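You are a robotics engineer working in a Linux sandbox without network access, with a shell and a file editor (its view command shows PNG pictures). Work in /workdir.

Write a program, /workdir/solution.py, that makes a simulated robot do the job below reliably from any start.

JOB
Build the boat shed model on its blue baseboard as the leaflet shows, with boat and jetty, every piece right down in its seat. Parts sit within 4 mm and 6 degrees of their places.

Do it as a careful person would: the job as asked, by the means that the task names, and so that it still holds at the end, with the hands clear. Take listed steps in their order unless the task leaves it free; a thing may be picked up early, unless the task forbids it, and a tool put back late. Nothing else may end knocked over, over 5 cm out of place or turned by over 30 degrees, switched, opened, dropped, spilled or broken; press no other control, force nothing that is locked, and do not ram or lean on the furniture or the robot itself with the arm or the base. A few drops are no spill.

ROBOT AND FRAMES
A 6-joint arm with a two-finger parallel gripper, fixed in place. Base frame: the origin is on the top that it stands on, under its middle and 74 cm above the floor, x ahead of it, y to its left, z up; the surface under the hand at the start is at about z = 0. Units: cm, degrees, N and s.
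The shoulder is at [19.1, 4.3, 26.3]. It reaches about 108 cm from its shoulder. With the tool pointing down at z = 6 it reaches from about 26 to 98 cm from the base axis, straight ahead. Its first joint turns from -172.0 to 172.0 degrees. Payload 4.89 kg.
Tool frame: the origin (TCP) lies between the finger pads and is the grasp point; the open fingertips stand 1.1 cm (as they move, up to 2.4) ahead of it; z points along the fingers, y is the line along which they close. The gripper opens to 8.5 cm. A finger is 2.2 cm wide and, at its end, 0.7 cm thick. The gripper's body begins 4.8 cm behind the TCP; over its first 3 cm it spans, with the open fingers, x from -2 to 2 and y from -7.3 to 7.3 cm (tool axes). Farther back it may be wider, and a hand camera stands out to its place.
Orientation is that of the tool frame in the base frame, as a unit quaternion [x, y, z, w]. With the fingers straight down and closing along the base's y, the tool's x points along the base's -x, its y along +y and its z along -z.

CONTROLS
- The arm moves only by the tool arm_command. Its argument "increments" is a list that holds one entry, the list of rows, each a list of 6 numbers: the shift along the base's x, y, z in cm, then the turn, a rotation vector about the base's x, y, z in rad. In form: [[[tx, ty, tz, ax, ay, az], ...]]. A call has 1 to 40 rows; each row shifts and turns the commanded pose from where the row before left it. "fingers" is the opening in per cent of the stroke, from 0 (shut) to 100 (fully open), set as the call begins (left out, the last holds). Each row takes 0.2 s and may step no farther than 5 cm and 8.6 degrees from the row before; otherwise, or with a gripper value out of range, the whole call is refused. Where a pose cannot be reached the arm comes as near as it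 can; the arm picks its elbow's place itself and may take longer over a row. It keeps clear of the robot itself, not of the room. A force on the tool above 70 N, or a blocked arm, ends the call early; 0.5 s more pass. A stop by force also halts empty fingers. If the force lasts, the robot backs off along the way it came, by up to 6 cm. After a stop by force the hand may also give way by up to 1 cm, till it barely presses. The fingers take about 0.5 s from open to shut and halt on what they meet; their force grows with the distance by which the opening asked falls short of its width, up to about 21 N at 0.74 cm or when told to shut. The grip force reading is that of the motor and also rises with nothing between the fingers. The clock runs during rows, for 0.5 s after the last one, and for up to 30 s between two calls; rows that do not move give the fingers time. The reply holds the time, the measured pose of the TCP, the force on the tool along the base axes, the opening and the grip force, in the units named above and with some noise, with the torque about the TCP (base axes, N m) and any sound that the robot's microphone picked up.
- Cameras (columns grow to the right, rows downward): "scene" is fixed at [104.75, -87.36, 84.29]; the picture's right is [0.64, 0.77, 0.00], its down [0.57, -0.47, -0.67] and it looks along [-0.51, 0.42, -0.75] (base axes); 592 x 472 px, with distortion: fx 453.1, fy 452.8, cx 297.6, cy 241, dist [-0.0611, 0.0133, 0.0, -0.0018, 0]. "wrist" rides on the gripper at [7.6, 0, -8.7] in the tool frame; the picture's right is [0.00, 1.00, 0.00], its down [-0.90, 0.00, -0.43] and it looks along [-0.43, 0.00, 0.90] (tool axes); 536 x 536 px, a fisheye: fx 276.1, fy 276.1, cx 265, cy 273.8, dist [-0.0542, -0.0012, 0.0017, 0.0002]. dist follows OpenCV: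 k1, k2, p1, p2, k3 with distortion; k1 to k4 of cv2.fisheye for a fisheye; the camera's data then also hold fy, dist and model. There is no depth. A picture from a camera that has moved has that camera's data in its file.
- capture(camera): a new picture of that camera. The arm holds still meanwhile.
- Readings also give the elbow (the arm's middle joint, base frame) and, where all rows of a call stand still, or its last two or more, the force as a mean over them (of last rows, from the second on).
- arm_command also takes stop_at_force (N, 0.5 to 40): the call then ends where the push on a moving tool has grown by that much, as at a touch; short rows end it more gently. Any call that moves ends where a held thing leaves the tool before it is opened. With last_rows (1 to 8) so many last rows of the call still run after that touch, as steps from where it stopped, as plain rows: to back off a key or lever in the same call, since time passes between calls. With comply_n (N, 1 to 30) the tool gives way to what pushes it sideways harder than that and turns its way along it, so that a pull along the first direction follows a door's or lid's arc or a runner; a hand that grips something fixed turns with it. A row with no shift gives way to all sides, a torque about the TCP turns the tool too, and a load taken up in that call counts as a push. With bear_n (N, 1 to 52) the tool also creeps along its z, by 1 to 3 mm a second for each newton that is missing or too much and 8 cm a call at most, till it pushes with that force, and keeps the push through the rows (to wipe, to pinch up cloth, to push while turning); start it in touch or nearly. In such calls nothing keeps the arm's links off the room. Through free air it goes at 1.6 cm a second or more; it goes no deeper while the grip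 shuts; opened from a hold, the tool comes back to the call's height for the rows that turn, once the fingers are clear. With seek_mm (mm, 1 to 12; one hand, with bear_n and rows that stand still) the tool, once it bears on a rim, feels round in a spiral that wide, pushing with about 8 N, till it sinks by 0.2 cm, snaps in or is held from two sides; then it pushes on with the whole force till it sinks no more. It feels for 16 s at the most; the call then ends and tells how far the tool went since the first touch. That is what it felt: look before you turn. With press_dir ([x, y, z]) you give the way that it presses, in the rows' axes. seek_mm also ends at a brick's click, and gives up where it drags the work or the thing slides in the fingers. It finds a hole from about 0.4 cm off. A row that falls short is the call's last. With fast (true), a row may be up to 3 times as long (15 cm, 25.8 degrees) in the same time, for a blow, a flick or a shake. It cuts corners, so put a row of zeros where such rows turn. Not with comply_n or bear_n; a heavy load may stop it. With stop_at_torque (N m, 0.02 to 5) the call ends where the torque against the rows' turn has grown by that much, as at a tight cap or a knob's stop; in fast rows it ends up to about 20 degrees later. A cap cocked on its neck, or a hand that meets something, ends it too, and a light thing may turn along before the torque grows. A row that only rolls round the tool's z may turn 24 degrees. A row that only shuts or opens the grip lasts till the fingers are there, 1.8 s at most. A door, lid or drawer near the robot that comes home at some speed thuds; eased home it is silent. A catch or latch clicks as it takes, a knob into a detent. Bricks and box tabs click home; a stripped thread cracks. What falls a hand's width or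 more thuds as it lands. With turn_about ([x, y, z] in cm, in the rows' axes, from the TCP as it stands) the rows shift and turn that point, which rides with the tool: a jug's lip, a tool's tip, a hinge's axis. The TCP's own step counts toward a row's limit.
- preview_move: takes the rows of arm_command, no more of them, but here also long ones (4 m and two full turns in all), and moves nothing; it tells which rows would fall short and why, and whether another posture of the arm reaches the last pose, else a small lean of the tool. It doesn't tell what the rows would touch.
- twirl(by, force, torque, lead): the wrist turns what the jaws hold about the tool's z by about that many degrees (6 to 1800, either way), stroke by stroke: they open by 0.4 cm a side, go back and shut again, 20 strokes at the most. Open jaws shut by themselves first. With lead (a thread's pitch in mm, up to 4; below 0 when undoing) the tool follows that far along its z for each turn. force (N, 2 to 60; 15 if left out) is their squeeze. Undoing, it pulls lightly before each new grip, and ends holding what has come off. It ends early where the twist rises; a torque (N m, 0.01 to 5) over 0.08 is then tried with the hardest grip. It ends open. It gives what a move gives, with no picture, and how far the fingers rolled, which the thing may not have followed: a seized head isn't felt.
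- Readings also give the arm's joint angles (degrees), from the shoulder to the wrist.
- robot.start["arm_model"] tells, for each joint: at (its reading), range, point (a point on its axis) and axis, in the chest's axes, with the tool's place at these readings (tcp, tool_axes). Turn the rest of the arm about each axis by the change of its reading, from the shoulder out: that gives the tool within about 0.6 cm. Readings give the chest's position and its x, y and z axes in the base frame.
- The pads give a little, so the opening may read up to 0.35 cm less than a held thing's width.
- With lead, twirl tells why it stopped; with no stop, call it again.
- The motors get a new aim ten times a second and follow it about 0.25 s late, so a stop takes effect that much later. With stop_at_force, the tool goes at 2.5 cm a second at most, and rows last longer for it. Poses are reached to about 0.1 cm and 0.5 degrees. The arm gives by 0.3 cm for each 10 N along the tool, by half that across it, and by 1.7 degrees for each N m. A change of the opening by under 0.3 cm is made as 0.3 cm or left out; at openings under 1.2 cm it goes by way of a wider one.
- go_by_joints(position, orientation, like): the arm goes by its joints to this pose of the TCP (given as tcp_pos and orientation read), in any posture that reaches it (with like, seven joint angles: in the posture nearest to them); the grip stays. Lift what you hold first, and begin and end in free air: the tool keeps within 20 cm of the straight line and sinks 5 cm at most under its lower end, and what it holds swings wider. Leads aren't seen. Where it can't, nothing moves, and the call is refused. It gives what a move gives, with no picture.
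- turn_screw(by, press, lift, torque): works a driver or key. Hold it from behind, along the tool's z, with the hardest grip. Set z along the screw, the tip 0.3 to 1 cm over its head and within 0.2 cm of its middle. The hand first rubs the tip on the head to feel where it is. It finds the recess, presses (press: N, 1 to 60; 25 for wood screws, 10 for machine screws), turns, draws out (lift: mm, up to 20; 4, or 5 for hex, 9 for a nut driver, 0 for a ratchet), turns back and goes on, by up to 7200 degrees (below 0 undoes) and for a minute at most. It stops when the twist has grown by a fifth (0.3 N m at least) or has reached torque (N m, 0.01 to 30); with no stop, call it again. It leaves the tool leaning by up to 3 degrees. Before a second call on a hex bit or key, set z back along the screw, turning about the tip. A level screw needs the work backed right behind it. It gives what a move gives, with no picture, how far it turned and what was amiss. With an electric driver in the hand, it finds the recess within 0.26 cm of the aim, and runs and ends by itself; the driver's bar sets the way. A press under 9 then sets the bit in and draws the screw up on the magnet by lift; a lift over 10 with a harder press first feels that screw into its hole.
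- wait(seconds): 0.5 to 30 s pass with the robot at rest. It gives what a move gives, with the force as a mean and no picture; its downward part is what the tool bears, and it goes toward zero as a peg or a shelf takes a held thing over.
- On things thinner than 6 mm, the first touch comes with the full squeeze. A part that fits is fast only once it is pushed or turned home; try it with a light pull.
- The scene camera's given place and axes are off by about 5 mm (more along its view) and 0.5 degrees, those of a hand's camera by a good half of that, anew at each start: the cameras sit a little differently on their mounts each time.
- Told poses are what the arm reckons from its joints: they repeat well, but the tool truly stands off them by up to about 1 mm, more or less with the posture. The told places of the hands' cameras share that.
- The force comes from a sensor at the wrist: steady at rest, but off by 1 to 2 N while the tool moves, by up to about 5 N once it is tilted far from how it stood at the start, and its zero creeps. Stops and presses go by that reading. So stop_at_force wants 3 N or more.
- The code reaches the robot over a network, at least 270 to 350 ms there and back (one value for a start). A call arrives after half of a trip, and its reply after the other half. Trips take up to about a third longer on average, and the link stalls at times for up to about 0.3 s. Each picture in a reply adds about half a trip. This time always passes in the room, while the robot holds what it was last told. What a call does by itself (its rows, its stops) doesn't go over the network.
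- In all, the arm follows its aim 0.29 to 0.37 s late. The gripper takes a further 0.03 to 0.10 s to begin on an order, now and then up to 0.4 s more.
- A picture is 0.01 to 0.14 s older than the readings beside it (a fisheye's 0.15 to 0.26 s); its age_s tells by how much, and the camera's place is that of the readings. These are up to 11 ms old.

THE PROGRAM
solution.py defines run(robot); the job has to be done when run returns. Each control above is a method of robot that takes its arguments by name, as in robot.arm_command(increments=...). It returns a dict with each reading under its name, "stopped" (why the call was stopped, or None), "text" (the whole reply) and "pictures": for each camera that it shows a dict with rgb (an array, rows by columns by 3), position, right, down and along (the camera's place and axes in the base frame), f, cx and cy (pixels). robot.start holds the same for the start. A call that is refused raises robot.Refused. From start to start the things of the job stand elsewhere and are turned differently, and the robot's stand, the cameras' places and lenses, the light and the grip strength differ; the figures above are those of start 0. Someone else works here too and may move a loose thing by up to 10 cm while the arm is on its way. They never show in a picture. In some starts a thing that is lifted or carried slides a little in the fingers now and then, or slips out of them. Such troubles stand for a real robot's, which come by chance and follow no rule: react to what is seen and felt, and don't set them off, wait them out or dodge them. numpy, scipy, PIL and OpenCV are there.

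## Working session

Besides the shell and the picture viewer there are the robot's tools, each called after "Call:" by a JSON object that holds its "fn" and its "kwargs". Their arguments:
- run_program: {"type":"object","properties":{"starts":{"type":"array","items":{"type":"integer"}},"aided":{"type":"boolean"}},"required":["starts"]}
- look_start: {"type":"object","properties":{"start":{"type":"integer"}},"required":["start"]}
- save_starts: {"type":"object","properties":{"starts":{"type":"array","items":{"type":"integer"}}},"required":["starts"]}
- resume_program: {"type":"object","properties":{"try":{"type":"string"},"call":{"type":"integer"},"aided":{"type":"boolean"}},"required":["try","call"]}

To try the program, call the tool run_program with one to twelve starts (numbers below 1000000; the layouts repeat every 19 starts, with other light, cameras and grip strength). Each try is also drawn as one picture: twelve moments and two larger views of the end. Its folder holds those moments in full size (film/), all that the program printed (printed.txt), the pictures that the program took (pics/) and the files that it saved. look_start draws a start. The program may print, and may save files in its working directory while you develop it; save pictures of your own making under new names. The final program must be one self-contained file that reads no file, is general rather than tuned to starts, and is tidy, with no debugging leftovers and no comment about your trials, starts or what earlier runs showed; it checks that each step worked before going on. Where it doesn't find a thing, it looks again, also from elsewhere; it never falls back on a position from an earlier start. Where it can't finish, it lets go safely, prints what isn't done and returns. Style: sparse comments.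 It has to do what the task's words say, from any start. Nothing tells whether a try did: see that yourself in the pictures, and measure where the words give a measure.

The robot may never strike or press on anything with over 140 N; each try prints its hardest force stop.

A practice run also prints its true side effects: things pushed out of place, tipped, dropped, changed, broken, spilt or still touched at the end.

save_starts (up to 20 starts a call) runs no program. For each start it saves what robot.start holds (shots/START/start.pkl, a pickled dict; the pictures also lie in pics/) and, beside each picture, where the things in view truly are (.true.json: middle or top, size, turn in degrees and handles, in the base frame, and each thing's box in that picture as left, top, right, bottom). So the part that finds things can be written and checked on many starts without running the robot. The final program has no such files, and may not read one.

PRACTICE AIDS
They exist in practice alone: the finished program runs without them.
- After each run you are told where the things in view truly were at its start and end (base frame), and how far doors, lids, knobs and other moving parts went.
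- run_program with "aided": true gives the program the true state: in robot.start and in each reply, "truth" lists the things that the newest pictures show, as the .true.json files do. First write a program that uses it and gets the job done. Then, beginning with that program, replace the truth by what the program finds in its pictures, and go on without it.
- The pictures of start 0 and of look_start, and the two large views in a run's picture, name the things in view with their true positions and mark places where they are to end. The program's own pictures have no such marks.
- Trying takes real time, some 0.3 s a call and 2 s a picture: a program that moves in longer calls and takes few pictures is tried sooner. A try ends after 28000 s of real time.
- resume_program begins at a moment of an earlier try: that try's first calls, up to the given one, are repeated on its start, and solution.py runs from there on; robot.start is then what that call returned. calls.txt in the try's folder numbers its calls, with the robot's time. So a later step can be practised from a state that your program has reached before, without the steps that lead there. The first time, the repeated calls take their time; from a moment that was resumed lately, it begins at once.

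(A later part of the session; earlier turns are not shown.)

Call:
{"fn": "run_program", "kwargs": {"starts": [159,160,161,162,163,164,165,166,167,168,169,170]}}

```text
start 159: the program ran to its end; ended at 1528 s after 714 calls; force stops 0; side effects: none; picture: runs/040_start159/film.png
truly, at the start (base frame, cm): boat shed baseboard middle [34.1, -50.4, 1.9], turned 140.0 degrees; model post middle [52.5, -75.0, 6.2], turned 135.0 degrees; model post middle [49.2, -71.7, 6.2], turned 135.0 degrees; model post middle [45.9, -68.4, 6.2], turned 135.0 degrees; model post middle [55.9, -71.6, 6.2], turned 135.0 degrees; model post middle [52.6, -68.3, 6.2], turned 135.0 degrees; model post middle [49.3, -65.0, 6.2], turned 135.0 degrees; model window wall middle [65.8, -55.2, 4.7], turned 135.0 degrees; model window wall middle [62.2, -58.7, 4.7], turned 135.0 degrees; model door wall middle [58.7, -62.2, 4.7], turned 135.0 degrees; model rowing boat middle [60.9, -88.6, 1.2], turned -120.0 degrees; model jetty middle [79.3, -74.5, 1.9], turned 111.0 degrees; model wall beam middle [65.5, -45.6, 0.6], turned -36.0 degrees; model wall beam middle [44.1, -36.5, 0.6], turned -36.0 degrees; model roof truss middle [19.4, -35.0, 3.8], turned 135.0 degrees; model roof truss middle [15.6, -31.1, 3.8], turned 135.0 degrees
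truly, at the end (base frame, cm): boat shed baseboard middle [34.1, -50.4, 1.9], turned 140.0 degrees; model post middle [28.6, -41.3, 6.8], turned 140.0 degrees; model post middle [44.0, -54.1, 6.8], turned 50.0 degrees; model post middle [28.6, -56.9, 6.8], turned 140.0 degrees; model post middle [36.4, -47.7, 6.8], turned 140.0 degrees; model post middle [20.9, -50.5, 6.8], turned -130.0 degrees; model post middle [36.3, -63.3, 6.8], turned 140.0 degrees; model window wall middle [24.8, -53.7, 6.0], turned 140.0 degrees; model window wall middle [32.4, -60.1, 6.0], turned 140.0 degrees; model door wall middle [40.2, -58.7, 6.0], turned 50.0 degrees; model rowing boat middle [29.9, -50.2, 4.2], turned 140.0 degrees; model jetty middle [34.1, -40.7, 2.9], turned 140.0 degrees; model wall beam middle [36.4, -47.7, 11.1], turned -40.0 degrees; model wall beam middle [28.6, -56.9, 11.1], turned -40.0 degrees; model roof truss middle [40.2, -58.8, 15.0], turned 140.0 degrees; model roof truss middle [32.5, -52.3, 15.0], turned 140.0 degrees
Setback: the boat had to be pushed nearer.
Setback: the boat slipped out of the fingers.
The boat shed is built.

start 160: the program ran to its end; ended at 1234 s after 561 calls; force stops 0; side effects: none; picture: runs/040_start160/film.png
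truly, at the start (base frame, cm): boat shed baseboard middle [34.6, -49.6, 1.9], turned 130.0 degrees; model post middle [52.5, -75.0, 6.2], turned 135.0 degrees; model post middle [49.2, -71.7, 6.2], turned 135.0 degrees; model post middle [45.9, -68.4, 6.2], turned 135.0 degrees; model post middle [55.9, -71.6, 6.2], turned 135.0 degrees; model post middle [52.6, -68.3, 6.2], turned 135.0 degrees; model post middle [49.3, -65.0, 6.2], turned 135.0 degrees; model window wall middle [65.8, -55.2, 4.7], turned 135.0 degrees; model window wall middle [62.2, -58.7, 4.7], turned 135.0 degrees; model door wall middle [58.7, -62.2, 4.7], turned 135.0 degrees; model rowing boat middle [35.1, -83.6, 1.2], turned -114.0 degrees; model jetty middle [72.6, -67.7, 1.9], turned -180.0 degrees; model wall beam middle [49.0, -30.2, 0.6], turned 133.0 degrees; model wall beam middle [45.9, -36.9, 0.6], turned 140.0 degrees; model roof truss middle [19.4, -35.0, 3.8], turned 135.0 degrees; model roof truss middle [15.6, -31.1, 3.8], turned 135.0 degrees
truly, at the end (base frame, cm): boat shed baseboard middle [34.6, -49.6, 1.9], turned 130.0 degrees; model post middle [30.8, -39.7, 6.8], turned 130.0 degrees; model post middle [43.7, -54.9, 6.8], turned 40.0 degrees; model post middle [28.1, -55.1, 6.8], turned 131.0 degrees; model post middle [37.3, -47.3, 6.8], turned 130.0 degrees; model post middle [21.6, -47.5, 6.8], turned -50.0 degrees; model post middle [34.6, -62.7, 6.8], turned 130.0 degrees; model window wall middle [24.9, -51.3, 6.0], turned 131.0 degrees; model window wall middle [31.4, -58.9, 6.0], turned 131.0 degrees; model door wall middle [39.2, -58.9, 6.0], turned 40.0 degrees; model rowing boat middle [30.5, -48.7, 4.2], turned 131.0 degrees; model jetty middle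 [36.2, -40.1, 2.9], turned 130.0 degrees; model wall beam middle [37.2, -47.4, 11.1], turned 130.0 degrees; model wall beam middle [28.1, -55.2, 11.1], turned 130.0 degrees; model roof truss middle [39.2, -58.8, 15.0], turned 130.0 degrees; model roof truss middle [32.6, -51.2, 15.0], turned 130.0 degrees
The boat shed is built.

start 161: the program ran to its end; ended at 1226 s after 572 calls; force stops 0; side effects: none; picture: runs/040_start161/film.png
truly, at the start (base frame, cm): boat shed baseboard middle [34.9, -49.8, 1.9], turned 143.0 degrees; model post middle [52.6, -75.0, 6.2], turned 135.0 degrees; model post middle [49.2, -71.7, 6.2], turned 135.0 degrees; model post middle [45.9, -68.4, 6.2], turned 135.0 degrees; model post middle [56.0, -71.6, 6.2], turned 135.0 degrees; model post middle [52.6, -68.3, 6.2], turned 135.0 degrees; model post middle [49.3, -65.0, 6.2], turned 135.0 degrees; model window wall middle [65.8, -55.1, 4.7], turned 135.0 degrees; model window wall middle [62.2, -58.7, 4.7], turned 135.0 degrees; model door wall middle [58.7, -62.2, 4.7], turned 135.0 degrees; model rowing boat middle [70.8, -82.7, 1.2], turned -43.0 degrees; model jetty middle [75.6, -70.7, 1.9], turned 33.0 degrees; model wall beam middle [55.8, -39.0, 0.6], turned 138.0 degrees; model wall beam middle [45.1, -36.5, 0.6], turned 134.0 degrees; model roof truss middle [19.5, -35.0, 3.8], turned 135.0 degrees; model roof truss middle [15.6, -31.1, 3.8], turned 135.0 degrees
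truly, at the end (base frame, cm): boat shed baseboard middle [34.9, -49.8, 1.9], turned 143.0 degrees; model post middle [29.0, -40.9, 6.8], turned 143.0 degrees; model post middle [45.0, -53.0, 6.8], turned 53.0 degrees; model post middle [29.8, -56.6, 6.8], turned 143.0 degrees; model post middle [37.0, -47.0, 6.8], turned -127.0 degrees; model post middle [21.8, -50.6, 6.8], turned -37.0 degrees; model post middle [37.8, -62.6, 6.8], turned 143.0 degrees; model window wall middle [25.8, -53.5, 6.0], turned 143.0 degrees; model window wall middle [33.8, -59.6, 6.0], turned 143.0 degrees; model door wall middle [41.4, -57.8, 6.0], turned 53.0 degrees; model rowing boat middle [30.7, -49.7, 4.2], turned 143.0 degrees; model jetty middle [34.3, -40.1, 2.9], turned -37.0 degrees; model wall beam middle [37.0, -47.0, 11.1], turned 143.0 degrees; model wall beam middle [29.7, -56.6, 11.1], turned 143.0 degrees; model roof truss middle [41.4, -57.8, 15.0], turned 143.0 degrees; model roof truss middle [33.4, -51.8, 15.0], turned 143.0 degrees
Setback: the purlin is not where it was.
The boat shed is built.

start 162: the program ran to its end; ended at 1320 s after 607 calls; force stops 0; side effects: none; picture: runs/040_start162/film.png
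truly, at the start (base frame, cm): boat shed baseboard middle [35.2, -48.4, 1.9], turned 133.0 degrees; model post middle [52.6, -75.0, 6.2], turned 135.0 degrees; model post middle [49.2, -71.7, 6.2], turned 135.0 degrees; model post middle [45.9, -68.4, 6.2], turned 135.0 degrees; model post middle [56.0, -71.6, 6.2], turned 135.0 degrees; model post middle [52.6, -68.3, 6.2], turned 135.0 degrees; model post middle [49.3, -65.0, 6.2], turned 135.0 degrees; model window wall middle [65.8, -55.1, 4.7], turned 135.0 degrees; model window wall middle [62.2, -58.7, 4.7], turned 135.0 degrees; model door wall middle [58.7, -62.2, 4.7], turned 135.0 degrees; model rowing boat middle [61.2, -84.2, 1.2], turned -170.0 degrees; model jetty middle [71.7, -69.7, 1.9], turned 136.0 degrees; model wall beam middle [54.7, -37.6, 0.6], turned 128.0 degrees; model wall beam middle [48.9, -41.5, 0.6], turned 128.0 degrees; model roof truss middle [19.5, -35.0, 3.8], turned 135.0 degrees; model roof truss middle [15.6, -31.1, 3.8], turned 135.0 degrees
truly, at the end (base frame, cm): boat shed baseboard middle [35.2, -48.4, 1.9], turned 133.0 degrees; model post middle [30.8, -38.7, 6.8], turned 133.0 degrees; model post middle [44.6, -53.3, 6.8], turned 43.0 degrees; model post middle [29.0, -54.3, 6.8], turned 133.0 degrees; model post middle [37.7, -46.0, 6.8], turned -137.0 degrees; model post middle [22.1, -47.0, 6.8], turned 133.0 degrees; model post middle [35.8, -61.5, 6.8], turned 133.0 degrees; model window wall middle [25.5, -50.6, 6.0], turned 133.0 degrees; model window wall middle [32.4, -57.9, 6.0], turned 133.0 degrees; model door wall middle [40.2, -57.4, 6.0], turned 43.0 degrees; model rowing boat middle [31.0, -47.7, 4.2], turned 133.0 degrees; model jetty middle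 [36.3, -38.8, 2.9], turned 134.0 degrees; model wall beam middle [37.7, -46.0, 11.1], turned 133.0 degrees; model wall beam middle [29.0, -54.3, 11.1], turned 133.0 degrees; model roof truss middle [40.2, -57.4, 15.0], turned 133.0 degrees; model roof truss middle [33.3, -50.1, 15.0], turned 133.0 degrees
Setback: the purlin is not where it was.
The boat shed is built.

start 163: the program ran to its end; ended at 1209 s after 563 calls; force stops 0; side effects: none; picture: runs/040_start163/film.png
truly, at the start (base frame, cm): boat shed baseboard middle [32.5, -48.9, 1.9], turned 139.0 degrees; model post middle [52.6, -75.0, 6.2], turned 135.0 degrees; model post middle [49.2, -71.7, 6.2], turned 135.0 degrees; model post middle [45.9, -68.4, 6.2], turned 135.0 degrees; model post middle [56.0, -71.6, 6.2], turned 135.0 degrees; model post middle [52.6, -68.3, 6.2], turned 135.0 degrees; model post middle [49.3, -65.0, 6.2], turned 135.0 degrees; model window wall middle [65.8, -55.1, 4.7], turned 135.0 degrees; model window wall middle [62.2, -58.7, 4.7], turned 135.0 degrees; model door wall middle [58.7, -62.2, 4.7], turned 135.0 degrees; model rowing boat middle [65.5, -84.4, 1.2], turned -62.0 degrees; model jetty middle [75.8, -74.6, 1.9], turned 72.0 degrees; model wall beam middle [50.6, -31.4, 0.6], turned 134.0 degrees; model wall beam middle [45.3, -40.6, 0.6], turned 134.0 degrees; model roof truss middle [19.5, -35.0, 3.8], turned 135.0 degrees; model roof truss middle [15.6, -31.1, 3.8], turned 135.0 degrees
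truly, at the end (base frame, cm): boat shed baseboard middle [32.5, -48.9, 1.9], turned 139.0 degrees; model post middle [27.2, -39.7, 6.8], turned 139.0 degrees; model post middle [42.4, -52.8, 6.8], turned 49.0 degrees; model post middle [27.0, -55.4, 6.8], turned 139.0 degrees; model post middle [34.8, -46.2, 6.8], turned -131.0 degrees; model post middle [19.4, -48.8, 6.8], turned -41.0 degrees; model post middle [34.5, -61.9, 6.8], turned 139.0 degrees; model window wall middle [23.2, -52.1, 6.0], turned 139.0 degrees; model window wall middle [30.7, -58.6, 6.0], turned 139.0 degrees; model door wall middle [38.4, -57.3, 6.0], turned 49.0 degrees; model rowing boat middle [28.3, -48.6, 4.2], turned 139.0 degrees; model jetty middle [32.6, -39.3, 2.9], turned 139.0 degrees; model wall beam middle [34.8, -46.3, 11.1], turned 139.0 degrees; model wall beam middle [27.0, -55.4, 11.1], turned 139.0 degrees; model roof truss middle [38.4, -57.3, 15.0], turned 139.0 degrees; model roof truss middle [30.8, -50.8, 15.0], turned 139.0 degrees
The boat shed is built.

start 164: the program ran to its end; ended at 1276 s after 586 calls; force stops 0; side effects: none; picture: runs/040_start164/film.png
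truly, at the start (base frame, cm): boat shed baseboard middle [37.0, -51.2, 1.9], turned 124.0 degrees; model post middle [52.6, -75.0, 6.2], turned 135.0 degrees; model post middle [49.2, -71.7, 6.2], turned 135.0 degrees; model post middle [45.9, -68.4, 6.2], turned 135.0 degrees; model post middle [56.0, -71.6, 6.2], turned 135.0 degrees; model post middle [52.6, -68.3, 6.2], turned 135.0 degrees; model post middle [49.3, -65.0, 6.2], turned 135.0 degrees; model window wall middle [65.8, -55.1, 4.7], turned 135.0 degrees; model window wall middle [62.2, -58.7, 4.7], turned 135.0 degrees; model door wall middle [58.7, -62.2, 4.7], turned 135.0 degrees; model rowing boat middle [65.6, -76.8, 1.2], turned -142.0 degrees; model jetty middle [80.4, -75.3, 1.9], turned -104.0 degrees; model wall beam middle [52.5, -34.7, 0.6], turned 135.0 degrees; model wall beam middle [46.7, -34.7, 0.6], turned 138.0 degrees; model roof truss middle [19.5, -35.0, 3.8], turned 135.0 degrees; model roof truss middle [15.6, -31.1, 3.8], turned 135.0 degrees
truly, at the end (base frame, cm): boat shed baseboard middle [37.0, -51.2, 1.9], turned 124.0 degrees; model post middle [34.4, -40.9, 6.8], turned 124.0 degrees; model post middle [45.5, -57.6, 6.8], turned 34.0 degrees; model post middle [29.9, -55.9, 6.8], turned 124.0 degrees; model post middle [39.9, -49.2, 6.8], turned 124.0 degrees; model post middle [24.4, -47.6, 6.8], turned 124.0 degrees; model window wall middle [27.1, -51.7, 6.0], turned 124.0 degrees; model window wall middle [32.7, -60.1, 6.0], turned 124.0 degrees; model door wall middle [40.5, -60.9, 6.0], turned 34.0 degrees; model rowing boat middle [33.0, -49.8, 4.2], turned 124.0 degrees; model jetty middle [39.7, -41.9, 2.9], turned -56.0 degrees; model wall beam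 middle [40.0, -49.3, 11.1], turned 124.0 degrees; model wall beam middle [29.9, -55.9, 11.1], turned 124.0 degrees; model roof truss middle [40.5, -60.9, 15.0], turned 124.0 degrees; model roof truss middle [35.0, -52.6, 15.0], turned 124.0 degrees; model roof truss middle [29.4, -44.3, 15.0], turned 124.0 degrees
Setback: the purlin is not where it was.
The boat shed is built.

start 165: the program ran to its end; ended at 1232 s after 568 calls; force stops 0; side effects: none; picture: runs/040_start165/film.png
truly, at the start (base frame, cm): boat shed baseboard middle [38.8, -50.7, 1.9], turned 132.0 degrees; model post middle [52.5, -75.0, 6.2], turned 135.0 degrees; model post middle [49.2, -71.7, 6.2], turned 135.0 degrees; model post middle [45.9, -68.4, 6.2], turned 135.0 degrees; model post middle [55.9, -71.6, 6.2], turned 135.0 degrees; model post middle [52.6, -68.3, 6.2], turned 135.0 degrees; model post middle [49.3, -65.0, 6.2], turned 135.0 degrees; model window wall middle [65.8, -55.2, 4.7], turned 135.0 degrees; model window wall middle [62.2, -58.7, 4.7], turned 135.0 degrees; model door wall middle [58.7, -62.2, 4.7], turned 135.0 degrees; model rowing boat middle [67.4, -83.2, 1.2], turned 55.0 degrees; model jetty middle [74.4, -69.1, 1.9], turned 124.0 degrees; model wall beam middle [51.0, -34.0, 0.6], turned 129.0 degrees; model wall beam middle [47.1, -37.8, 0.6], turned 135.0 degrees; model roof truss middle [19.4, -35.0, 3.8], turned 135.0 degrees; model roof truss middle [15.6, -31.1, 3.8], turned 135.0 degrees
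truly, at the end (base frame, cm): boat shed baseboard middle [38.8, -50.7, 1.9], turned 132.0 degrees; model post middle [34.8, -40.9, 6.8], turned 132.0 degrees; model post middle [48.1, -55.9, 6.8], turned 41.0 degrees; model post middle [32.5, -56.4, 6.8], turned 132.0 degrees; model post middle [41.4, -48.4, 6.8], turned 131.0 degrees; model post middle [25.8, -48.9, 6.8], turned 132.0 degrees; model window wall middle [29.1, -52.6, 6.0], turned 131.0 degrees; model window wall middle [35.8, -60.1, 6.0], turned 131.0 degrees; model door wall middle [43.6, -59.9, 6.0], turned 42.0 degrees; model rowing boat middle [34.7, -49.8, 4.2], turned 131.0 degrees; model jetty middle [40.2, -41.1, 2.9], turned 132.0 degrees; model wall beam middle [41.4, -48.4, 11.1], turned 132.0 degrees; model wall beam middle [32.5, -56.4, 11.1], turned 131.0 degrees; model roof truss middle [43.6, -59.8, 15.0], turned 132.0 degrees; model roof truss middle [36.9, -52.3, 15.0], turned 132.0 degrees; model roof truss middle [30.3, -44.9, 15.0], turned 132.0 degrees
Setback: the boat had to be pushed nearer.
The boat shed is built.

start 166: the program ran to its end; ended at 1361 s after 616 calls; force stops 0; side effects: none; picture: runs/040_start166/film.png
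truly, at the start (base frame, cm): boat shed baseboard middle [38.6, -50.5, 1.9], turned 135.0 degrees; model post middle [52.6, -75.0, 6.2], turned 135.0 degrees; model post middle [49.2, -71.7, 6.2], turned 135.0 degrees; model post middle [45.9, -68.4, 6.2], turned 135.0 degrees; model post middle [56.0, -71.6, 6.2], turned 135.0 degrees; model post middle [52.6, -68.3, 6.2], turned 135.0 degrees; model post middle [49.3, -65.0, 6.2], turned 135.0 degrees; model window wall middle [65.8, -55.1, 4.7], turned 135.0 degrees; model window wall middle [62.2, -58.7, 4.7], turned 135.0 degrees; model door wall middle [58.7, -62.2, 4.7], turned 135.0 degrees; model rowing boat middle [63.9, -82.7, 1.2], turned 107.0 degrees; model jetty middle [73.8, -76.2, 1.9], turned -14.0 degrees; model wall beam middle [52.5, -37.1, 0.6], turned 131.0 degrees; model wall beam middle [45.8, -37.1, 0.6], turned 135.0 degrees; model roof truss middle [19.5, -35.0, 3.8], turned 135.0 degrees; model roof truss middle [15.6, -31.1, 3.8], turned 135.0 degrees
truly, at the end (base frame, cm): boat shed baseboard middle [38.6, -50.5, 1.9], turned 135.0 degrees; model post middle [33.9, -41.0, 6.8], turned 135.0 degrees; model post middle [48.2, -55.1, 6.8], turned 45.0 degrees; model post middle [32.6, -56.6, 6.8], turned 135.0 degrees; model post middle [41.1, -48.0, 6.8], turned 135.0 degrees; model post middle [25.5, -49.5, 6.8], turned -45.0 degrees; model window wall middle [29.1, -53.1, 6.0], turned 136.0 degrees; model window wall middle [36.2, -60.0, 6.0], turned 136.0 degrees; model door wall middle [44.0, -59.3, 6.0], turned 45.0 degrees; model rowing boat middle [34.4, -49.9, 4.2], turned 135.0 degrees; model jetty middle [39.4, -40.9, 2.9], turned 135.0 degrees; model wall beam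 middle [41.1, -48.0, 11.1], turned 135.0 degrees; model wall beam middle [32.6, -56.6, 11.1], turned 135.0 degrees; model roof truss middle [44.0, -59.3, 15.0], turned 136.0 degrees; model roof truss middle [36.9, -52.3, 15.0], turned 135.0 degrees; model roof truss middle [29.7, -45.3, 15.0], turned 135.0 degrees
Setback: the purlin slipped out of the fingers.
The boat shed is built.

start 167: the program ran to its end; ended at 1302 s after 587 calls; force stops 0; side effects: none; picture: runs/040_start167/film.png
truly, at the start (base frame, cm): boat shed baseboard middle [32.0, -49.7, 1.9], turned 134.0 degrees; model post middle [52.6, -75.0, 6.2], turned 135.0 degrees; model post middle [49.2, -71.7, 6.2], turned 135.0 degrees; model post middle [45.9, -68.4, 6.2], turned 135.0 degrees; model post middle [56.0, -71.6, 6.2], turned 135.0 degrees; model post middle [52.6, -68.3, 6.2], turned 135.0 degrees; model post middle [49.3, -65.0, 6.2], turned 135.0 degrees; model window wall middle [65.8, -55.1, 4.7], turned 135.0 degrees; model window wall middle [62.2, -58.7, 4.7], turned 135.0 degrees; model door wall middle [58.7, -62.2, 4.7], turned 135.0 degrees; model rowing boat middle [63.1, -80.3, 1.2], turned 88.0 degrees; model jetty middle [78.5, -70.4, 1.9], turned -11.0 degrees; model wall beam middle [65.2, -45.3, 0.6], turned 134.0 degrees; model wall beam middle [51.0, -40.7, 0.6], turned 130.0 degrees; model roof truss middle [19.5, -35.0, 3.8], turned 135.0 degrees; model roof truss middle [15.6, -31.1, 3.8], turned 135.0 degrees
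truly, at the end (base frame, cm): boat shed baseboard middle [32.0, -49.7, 1.9], turned 134.0 degrees; model post middle [27.5, -40.1, 6.8], turned 134.0 degrees; model post middle [41.6, -54.4, 6.8], turned 44.0 degrees; model post middle [26.0, -55.7, 6.8], turned 134.0 degrees; model post middle [34.5, -47.3, 6.8], turned -136.0 degrees; model post middle [19.0, -48.5, 6.8], turned -46.0 degrees; model post middle [33.0, -62.8, 6.8], turned 134.0 degrees; model window wall middle [22.4, -52.1, 6.0], turned 135.0 degrees; model window wall middle [29.4, -59.2, 6.0], turned 135.0 degrees; model door wall middle [37.3, -58.6, 6.0], turned 44.0 degrees; model rowing boat middle [27.8, -49.0, 4.2], turned 135.0 degrees; model jetty middle [32.9, -40.1, 2.9], turned -45.0 degrees; model wall beam middle [34.5, -47.3, 11.1], turned 135.0 degrees; model wall beam middle [25.9, -55.7, 11.1], turned 135.0 degrees; model roof truss middle [37.3, -58.6, 15.0], turned 134.0 degrees; model roof truss middle [30.2, -51.5, 15.0], turned 135.0 degrees
The boat shed is built.

start 168: the program ran to its end; ended at 1499 s after 712 calls; force stops 0; side effects: none; picture: runs/040_start168/film.png
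truly, at the start (base frame, cm): boat shed baseboard middle [34.5, -50.2, 1.9], turned 143.0 degrees; model post middle [52.6, -75.0, 6.2], turned 135.0 degrees; model post middle [49.2, -71.7, 6.2], turned 135.0 degrees; model post middle [45.9, -68.4, 6.2], turned 135.0 degrees; model post middle [56.0, -71.6, 6.2], turned 135.0 degrees; model post middle [52.6, -68.3, 6.2], turned 135.0 degrees; model post middle [49.3, -65.0, 6.2], turned 135.0 degrees; model window wall middle [65.8, -55.1, 4.7], turned 135.0 degrees; model window wall middle [62.2, -58.7, 4.7], turned 135.0 degrees; model door wall middle [58.7, -62.2, 4.7], turned 135.0 degrees; model rowing boat middle [67.7, -82.8, 1.2], turned -147.0 degrees; model jetty middle [71.9, -68.4, 1.9], turned 46.0 degrees; model wall beam middle [50.8, -32.9, 0.6], turned 131.0 degrees; model wall beam middle [45.9, -37.4, 0.6], turned 144.0 degrees; model roof truss middle [19.5, -35.0, 3.8], turned 135.0 degrees; model roof truss middle [15.6, -31.1, 3.8], turned 135.0 degrees
truly, at the end (base frame, cm): boat shed baseboard middle [34.5, -50.2, 1.9], turned 143.0 degrees; model post middle [28.6, -41.4, 6.8], turned 143.0 degrees; model post middle [44.5, -53.5, 6.8], turned 53.0 degrees; model post middle [29.3, -57.0, 6.8], turned 143.0 degrees; model post middle [36.6, -47.4, 6.8], turned -127.0 degrees; model post middle [21.3, -50.9, 6.8], turned 143.0 degrees; model post middle [37.3, -63.0, 6.8], turned 143.0 degrees; model window wall middle [33.3, -60.0, 6.0], turned 143.0 degrees; model door wall middle [40.9, -58.2, 6.0], turned 53.0 degrees; model rowing boat middle [30.2, -50.1, 4.2], turned 143.0 degrees; model jetty middle [34.0, -40.5, 2.9], turned -37.0 degrees; model wall beam middle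 [36.6, -47.4, 11.1], turned 143.0 degrees; model wall beam middle [29.3, -57.0, 11.1], turned 143.0 degrees; model roof truss middle [40.9, -58.3, 15.0], turned 143.0 degrees; model roof truss middle [32.9, -52.2, 15.0], turned 143.0 degrees; model roof truss middle [24.9, -46.2, 15.0], turned 143.0 degrees
Setback: the boat had to be pushed nearer.
Setback: the beam slipped out of the fingers.
Setback: the truss slipped out of the fingers.
The boat shed is built.

start 169: the program ran to its end; ended at 1183 s after 542 calls; force stops 0; side effects: none; picture: runs/040_start169/film.png
truly, at the start (base frame, cm): boat shed baseboard middle [34.7, -49.0, 1.9], turned 138.0 degrees; model post middle [52.6, -75.0, 6.2], turned 135.0 degrees; model post middle [49.2, -71.7, 6.2], turned 135.0 degrees; model post middle [45.9, -68.4, 6.2], turned 135.0 degrees; model post middle [56.0, -71.6, 6.2], turned 135.0 degrees; model post middle [52.6, -68.3, 6.2], turned 135.0 degrees; model post middle [49.3, -65.0, 6.2], turned 135.0 degrees; model window wall middle [65.8, -55.1, 4.7], turned 135.0 degrees; model window wall middle [62.2, -58.7, 4.7], turned 135.0 degrees; model door wall middle [58.7, -62.2, 4.7], turned 135.0 degrees; model rowing boat middle [55.4, -89.1, 1.2], turned 92.0 degrees; model jetty middle [69.4, -77.8, 1.9], turned -167.0 degrees; model wall beam middle [57.1, -39.1, 0.6], turned -32.0 degrees; model wall beam middle [45.0, -38.2, 0.6], turned 127.0 degrees; model roof truss middle [19.5, -35.0, 3.8], turned 135.0 degrees; model roof truss middle [15.6, -31.1, 3.8], turned 135.0 degrees
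truly, at the end (base frame, cm): boat shed baseboard middle [34.7, -49.0, 1.9], turned 138.0 degrees; model post middle [29.6, -39.7, 6.8], turned 138.0 degrees; model post middle [44.4, -53.2, 6.8], turned 48.0 degrees; model post middle [28.9, -55.3, 6.8], turned 137.0 degrees; model post middle [37.0, -46.5, 6.8], turned 138.0 degrees; model post middle [21.5, -48.6, 6.8], turned 138.0 degrees; model post middle [36.3, -62.1, 6.8], turned 137.0 degrees; model window wall middle [25.2, -51.9, 6.0], turned 138.0 degrees; model window wall middle [32.6, -58.7, 6.0], turned 138.0 degrees; model door wall middle [40.4, -57.7, 6.0], turned 47.0 degrees; model rowing boat middle [30.4, -48.6, 4.2], turned 137.0 degrees; model jetty middle [35.1, -39.4, 2.9], turned 137.0 degrees; model wall beam middle [37.0, -46.5, 11.1], turned -42.0 degrees; model wall beam middle [28.9, -55.3, 11.1], turned 138.0 degrees; model roof truss middle [40.4, -57.6, 15.0], turned 138.0 degrees; model roof truss middle [33.0, -50.9, 15.0], turned 138.0 degrees
The boat shed is built.

start 170: the program ran to its end; ended at 1581 s after 720 calls; force stops 0; side effects: none; picture: runs/040_start170/film.png
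truly, at the start (base frame, cm): boat shed baseboard middle [35.1, -50.7, 1.9], turned 127.0 degrees; model post middle [52.6, -75.0, 6.2], turned 135.0 degrees; model post middle [49.2, -71.7, 6.2], turned 135.0 degrees; model post middle [45.9, -68.4, 6.2], turned 135.0 degrees; model post middle [56.0, -71.6, 6.2], turned 135.0 degrees; model post middle [52.6, -68.3, 6.2], turned 135.0 degrees; model post middle [49.3, -65.0, 6.2], turned 135.0 degrees; model window wall middle [65.8, -55.1, 4.7], turned 135.0 degrees; model window wall middle [62.2, -58.7, 4.7], turned 135.0 degrees; model door wall middle [58.7, -62.2, 4.7], turned 135.0 degrees; model rowing boat middle [45.6, -88.0, 1.2], turned -174.0 degrees; model jetty middle [68.5, -74.5, 1.9], turned 177.0 degrees; model wall beam middle [54.7, -40.5, 0.6], turned 135.0 degrees; model wall beam middle [45.3, -38.1, 0.6], turned 127.0 degrees; model roof truss middle [19.5, -35.0, 3.8], turned 135.0 degrees; model roof truss middle [15.6, -31.1, 3.8], turned 135.0 degrees
truly, at the end (base frame, cm): boat shed baseboard middle [35.1, -50.7, 1.9], turned 127.0 degrees; model post middle [31.8, -40.7, 6.8], turned 127.0 degrees; model post middle [44.0, -56.6, 6.8], turned 37.0 degrees; model post middle [28.3, -55.9, 6.8], turned 127.0 degrees; model post middle [37.9, -48.6, 6.8], turned 127.0 degrees; model post middle [22.3, -48.0, 6.8], turned 127.0 degrees; model post middle [34.4, -63.9, 6.8], turned 37.0 degrees; model window wall middle [25.3, -51.9, 6.0], turned 127.0 degrees; model window wall middle [31.4, -59.9, 6.0], turned 127.0 degrees; model door wall middle [39.1, -60.2, 6.0], turned 37.0 degrees; model rowing boat middle [31.0, -49.6, 4.2], turned 127.0 degrees; model jetty middle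 [37.2, -41.3, 2.9], turned -53.0 degrees; model wall beam middle [28.3, -55.9, 11.1], turned -53.0 degrees; model wall beam middle [37.9, -48.7, 11.1], turned 127.0 degrees; model roof truss middle [39.2, -60.2, 15.0], turned 127.0 degrees; model roof truss middle [33.1, -52.3, 15.0], turned 127.0 degrees
Setback: the door wall slipped out of the fingers.
Setback: the beam slipped out of the fingers.
The boat shed is built.
```

```bash
cd /workdir && OMP_NUM_THREADS=1 timeout 560 python3 t90.py runs/040_start* 2>&1 | tail -80
```

```text
040_start159 trusses 0.08(0.81) 0.07(0.88) 0.09(0.83) purlins 0.06(0.84) 0.13(0.85) 0.11(0.89)
040_start160 trusses 0.09(0.81) 0.10(0.84) 0.09(0.85) purlins 0.09(0.89) 0.14(0.87) 0.13(0.84)
040_start161 trusses 0.08(0.81) 0.08(0.82) 0.08(0.82) purlins 0.07(0.83) 0.13(0.80) 0.13(0.85)
040_start162 trusses 0.06(0.80) 0.05(0.87) 0.06(0.84) purlins 0.07(0.92) 0.10(0.91) 0.10(0.89)
040_start163 trusses 0.06(0.79) 0.07(0.85) 0.07(0.81) purlins 0.04(0.81) 0.11(0.88) 0.10(0.84)
040_start164 trusses 0.09(0.88) 0.09(0.82) 0.08(0.89) purlins 0.10(0.85) 0.09(0.88) 0.12(0.91)
040_start165 trusses 0.07(0.77) 0.10(0.84) 0.06(0.86) purlins 0.06(0.90) 0.09(0.85) 0.09(0.88)
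040_start166 trusses 0.12(0.79) 0.06(0.86) 0.07(0.81) purlins 0.09(0.92) 0.13(0.89) 0.12(0.92)
040_start167 trusses 0.13(0.71) 0.12(0.79) 0.11(0.75) purlins 0.14(0.84) 0.15(0.82) 0.18(0.86)
040_start168 trusses 0.11(0.85) 0.10(0.87) 0.10(0.84) purlins 0.07(0.83) 0.14(0.88) 0.14(0.89)
040_start169 trusses 0.07(0.77) 0.09(0.84) 0.12(0.75) purlins 0.06(0.91) 0.12(0.80) 0.10(0.88)
040_start170 trusses 0.06(0.82) 0.07(0.81) 0.06(0.82) purlins 0.10(0.80) 0.11(0.83) 0.11(0.87)
```

```bash
cd /workdir && wc -l solution.py && grep -n "open(\|np.load\|pickle\|truth\|#D\|imwrite\|\.save(" solution.py | head; grep -n "#" solution.py | head -60; cat t90.py
```

```text
1929 solution.py
17:# ---------------------------------------------------------------- frames
97:# ---------------------------------------------------------------- shapes
208:# ---------------------------------------------------------------- the kit
209:# Each part's origin is under its middle, x along its length. The baseboard's is on its top face.
260:# ---------------------------------------------------------------- the furniture and the hand
296:# ---------------------------------------------------------------- cameras and edge fitting
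419:        # The points of one edge share their error, far ones blur together and low ones merge with their shadow.
628:    # Wide stretches of the colour are walls or floor.
666:# ---------------------------------------------------------------- the arm
940:# ---------------------------------------------------------------- kinds of parts, their grips and the leaflet's steps
941:# A colour is a range of each of the three channels of View.tint; colours can be added up.
1133:# Seats in the baseboard's frame, in the leaflet's order.
1143:# ---------------------------------------------------------------- the job
1155:# Rounds of viewpoints: distance from the first joint, angle from the baseboard's bearing, turn of the hand.
1160:# The tries at a seat, in steps of a kind's two probes.
1193:    # -------- what is where
1244:    # -------- getting about
1297:    # -------- finding the baseboard
1359:    # -------- finding parts
1419:        # Blanking all known parts leaves the fewest false leads, but hides whatever lies on top of them.
1528:    # -------- picking
1622:    # -------- carrying and setting down
1699:    # -------- fetching a part that no grip reaches
1757:    # -------- seating
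1824:        # A purlin can hang on a notch at the end that this view does not show.
1894:                # Repeated setbacks call for a fresh look at the model and a fresh grip.
# independent end check of unaided runs: free fits of purlins and trusses in the last four wrist pictures
from dev import *
import dev
g=Builder.slanted_fits.__globals__; g['log']=lambda *a:None
CAM=frame(np.array([[0,1,0],[-0.9,0,-0.43],[-0.43,0,0.9]]).T,(7.6,0,-8.7))
ims=[]
for d in sys.argv[1:]:
    fs=sorted(glob.glob(d+'/pics/*wrist.png'),key=num)[1:]; mount=np.eye(4)
    def mk(f):
        v=View(pic(f),mount); v.blockers=[(hand_shape(8.5),v.told@inv(CAM))]; return v
    first=mk(fs[0]); b=Builder.__new__(Builder); b.parts=[]; b.board=None
    board=b.board_in(first,around(first.told[:3,3],40)); cal=[mk(f) for f in fs[1:5]]
    board,rms=calibrate(cal,[b.board_near(v,board).pose for v in cal],BOARD,mount)
    vs=[mk(f) for f in fs[-4:]]
    bodies=[(k.shape,board@s) for k,s in STEPS]
    board=Fit(vs,BOARD,board,(1,1,.1,.15,.15,2),bodies,(.8,.8,0,0,0,2)).pose
    bodies=[(k.shape,board@s) for k,s in STEPS]; out=[]
    for i in range(13,19):
        k,s=STEPS[i]; others=bodies[:i]+bodies[i+1:]+[(BOARD,board)]
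        f=Fit(vs,k.shape,board@s,(.5,.5,.5,2,2,2),others,(.5,.5,.7,1.5,1.5,1.5))
        out.append('%.2f(%.2f)'%(k.distance(f.pose,board@s),f.score))
    print(d[5:],'trusses',*out[:3],'purlins',*out[3:],flush=True)
    v=max(vs,key=lambda v:abs((inv(board)@v.pose)[0,3])); c=v.project(apply(board,np.array([[0,2.,10]])))[0].astype(int)
    im=v.img[max(0,c[1]-120):c[1]+120,max(0,c[0]-140):c[0]+140,::-1]; im=cv2.resize((255*(im/255)**.75).astype(np.uint8),(448,384),interpolation=cv2.INTER_CUBIC)
    cv2.putText(im,d.split('start')[1],(3,20),0,.7,(0,255,255),2); ims.append(im)
mont(ims,'tmp/o.png',4)
```

View /workdir/tmp/o.png

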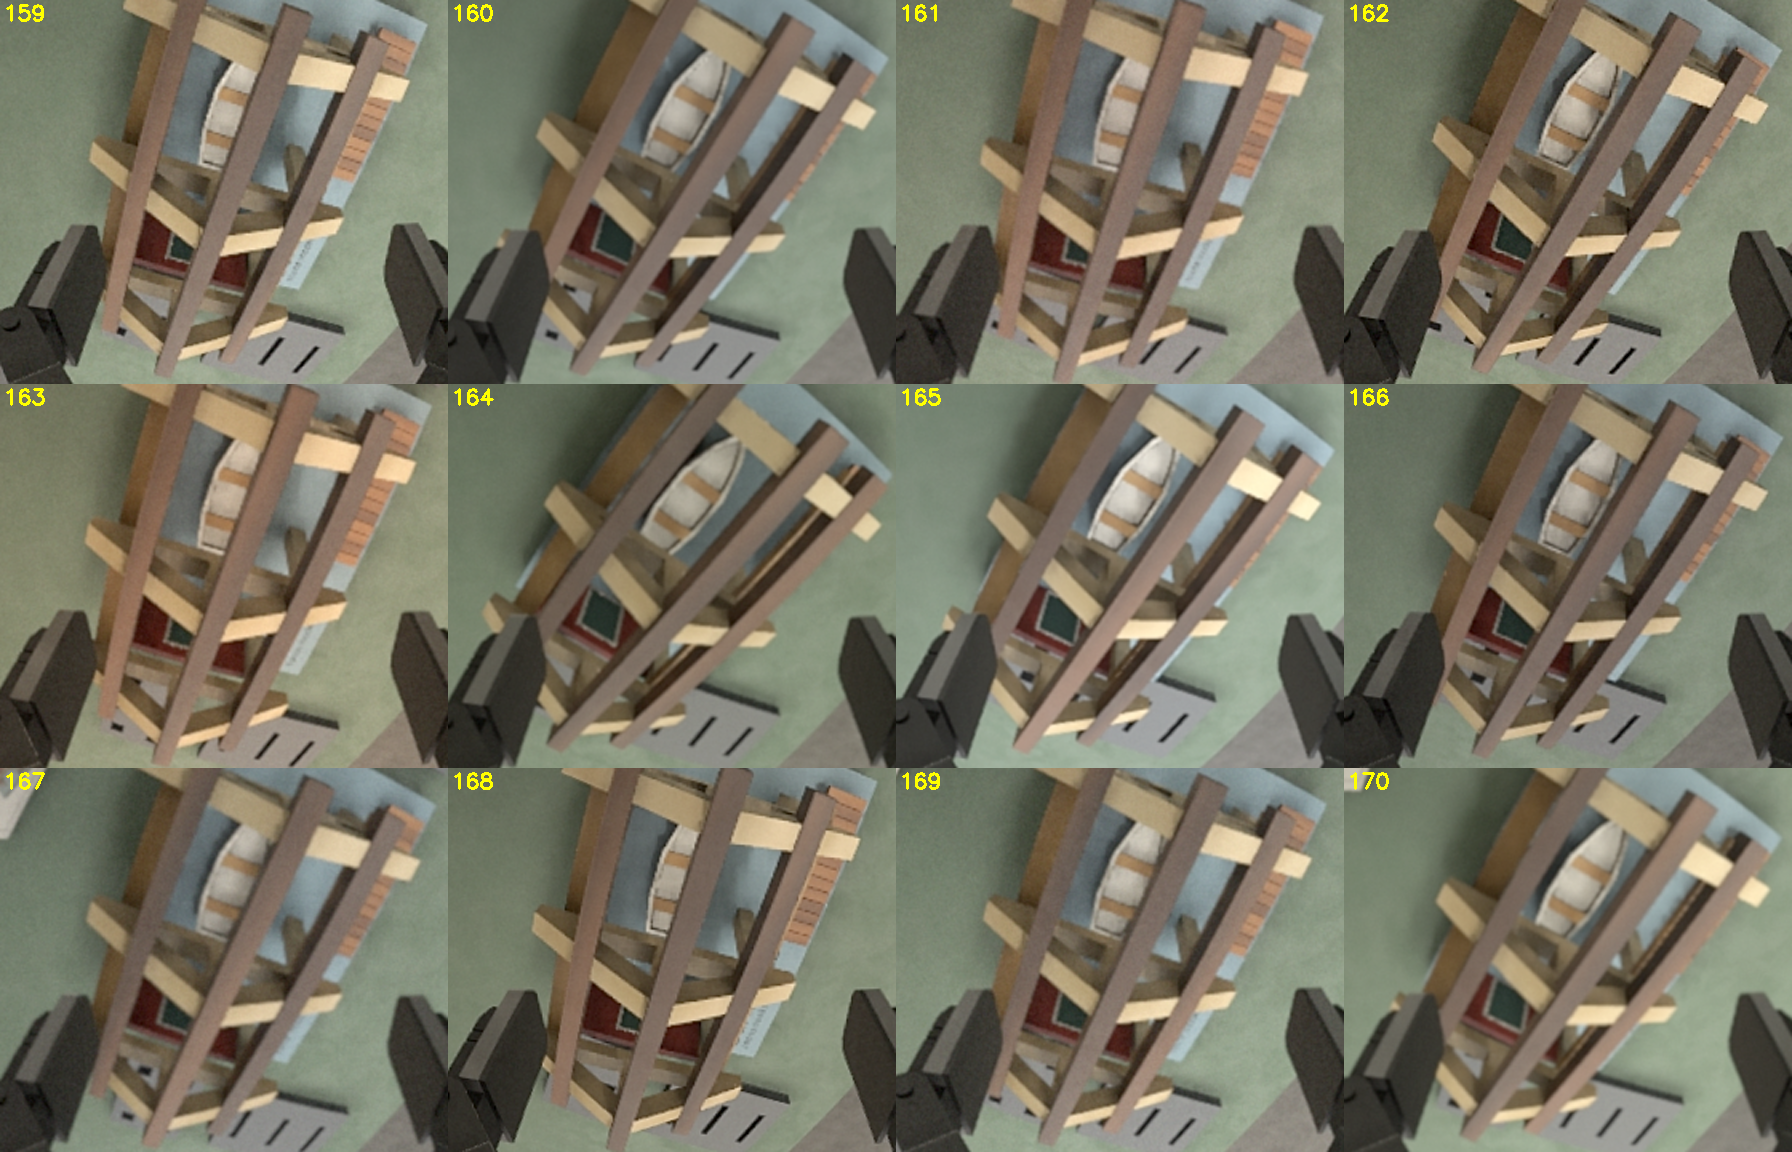

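```bash
cd /workdir && for d in runs/040_start*; do echo "== $d"; cat $d/printed.txt | cut -c1-200; done; sed -n 1,16p solution.py
```

```text
== runs/040_start159
Setback: the boat had to be pushed nearer.
Setback: the boat slipped out of the fingers.
The boat shed is built.
== runs/040_start160
The boat shed is built.
== runs/040_start161
Setback: the purlin is not where it was.
The boat shed is built.
== runs/040_start162
Setback: the purlin is not where it was.
The boat shed is built.
== runs/040_start163
The boat shed is built.
== runs/040_start164
Setback: the purlin is not where it was.
The boat shed is built.
== runs/040_start165
Setback: the boat had to be pushed nearer.
The boat shed is built.
== runs/040_start166
Setback: the purlin slipped out of the fingers.
The boat shed is built.
== runs/040_start167
The boat shed is built.
== runs/040_start168
Setback: the boat had to be pushed nearer.
Setback: the beam slipped out of the fingers.
Setback: the truss slipped out of the fingers.
The boat shed is built.
== runs/040_start169
The boat shed is built.
== runs/040_start170
Setback: the door wall slipped out of the fingers.
Setback: the beam slipped out of the fingers.
The boat shed is built.
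import collections
import contextlib
import copy
import functools
import itertools

import cv2
import numpy as np
from scipy import ndimage
from scipy.spatial import ConvexHull, cKDTree
from scipy.spatial.distance import cdist
from scipy.spatial.transform import Rotation

EX, EY, EZ = np.eye(3)
```

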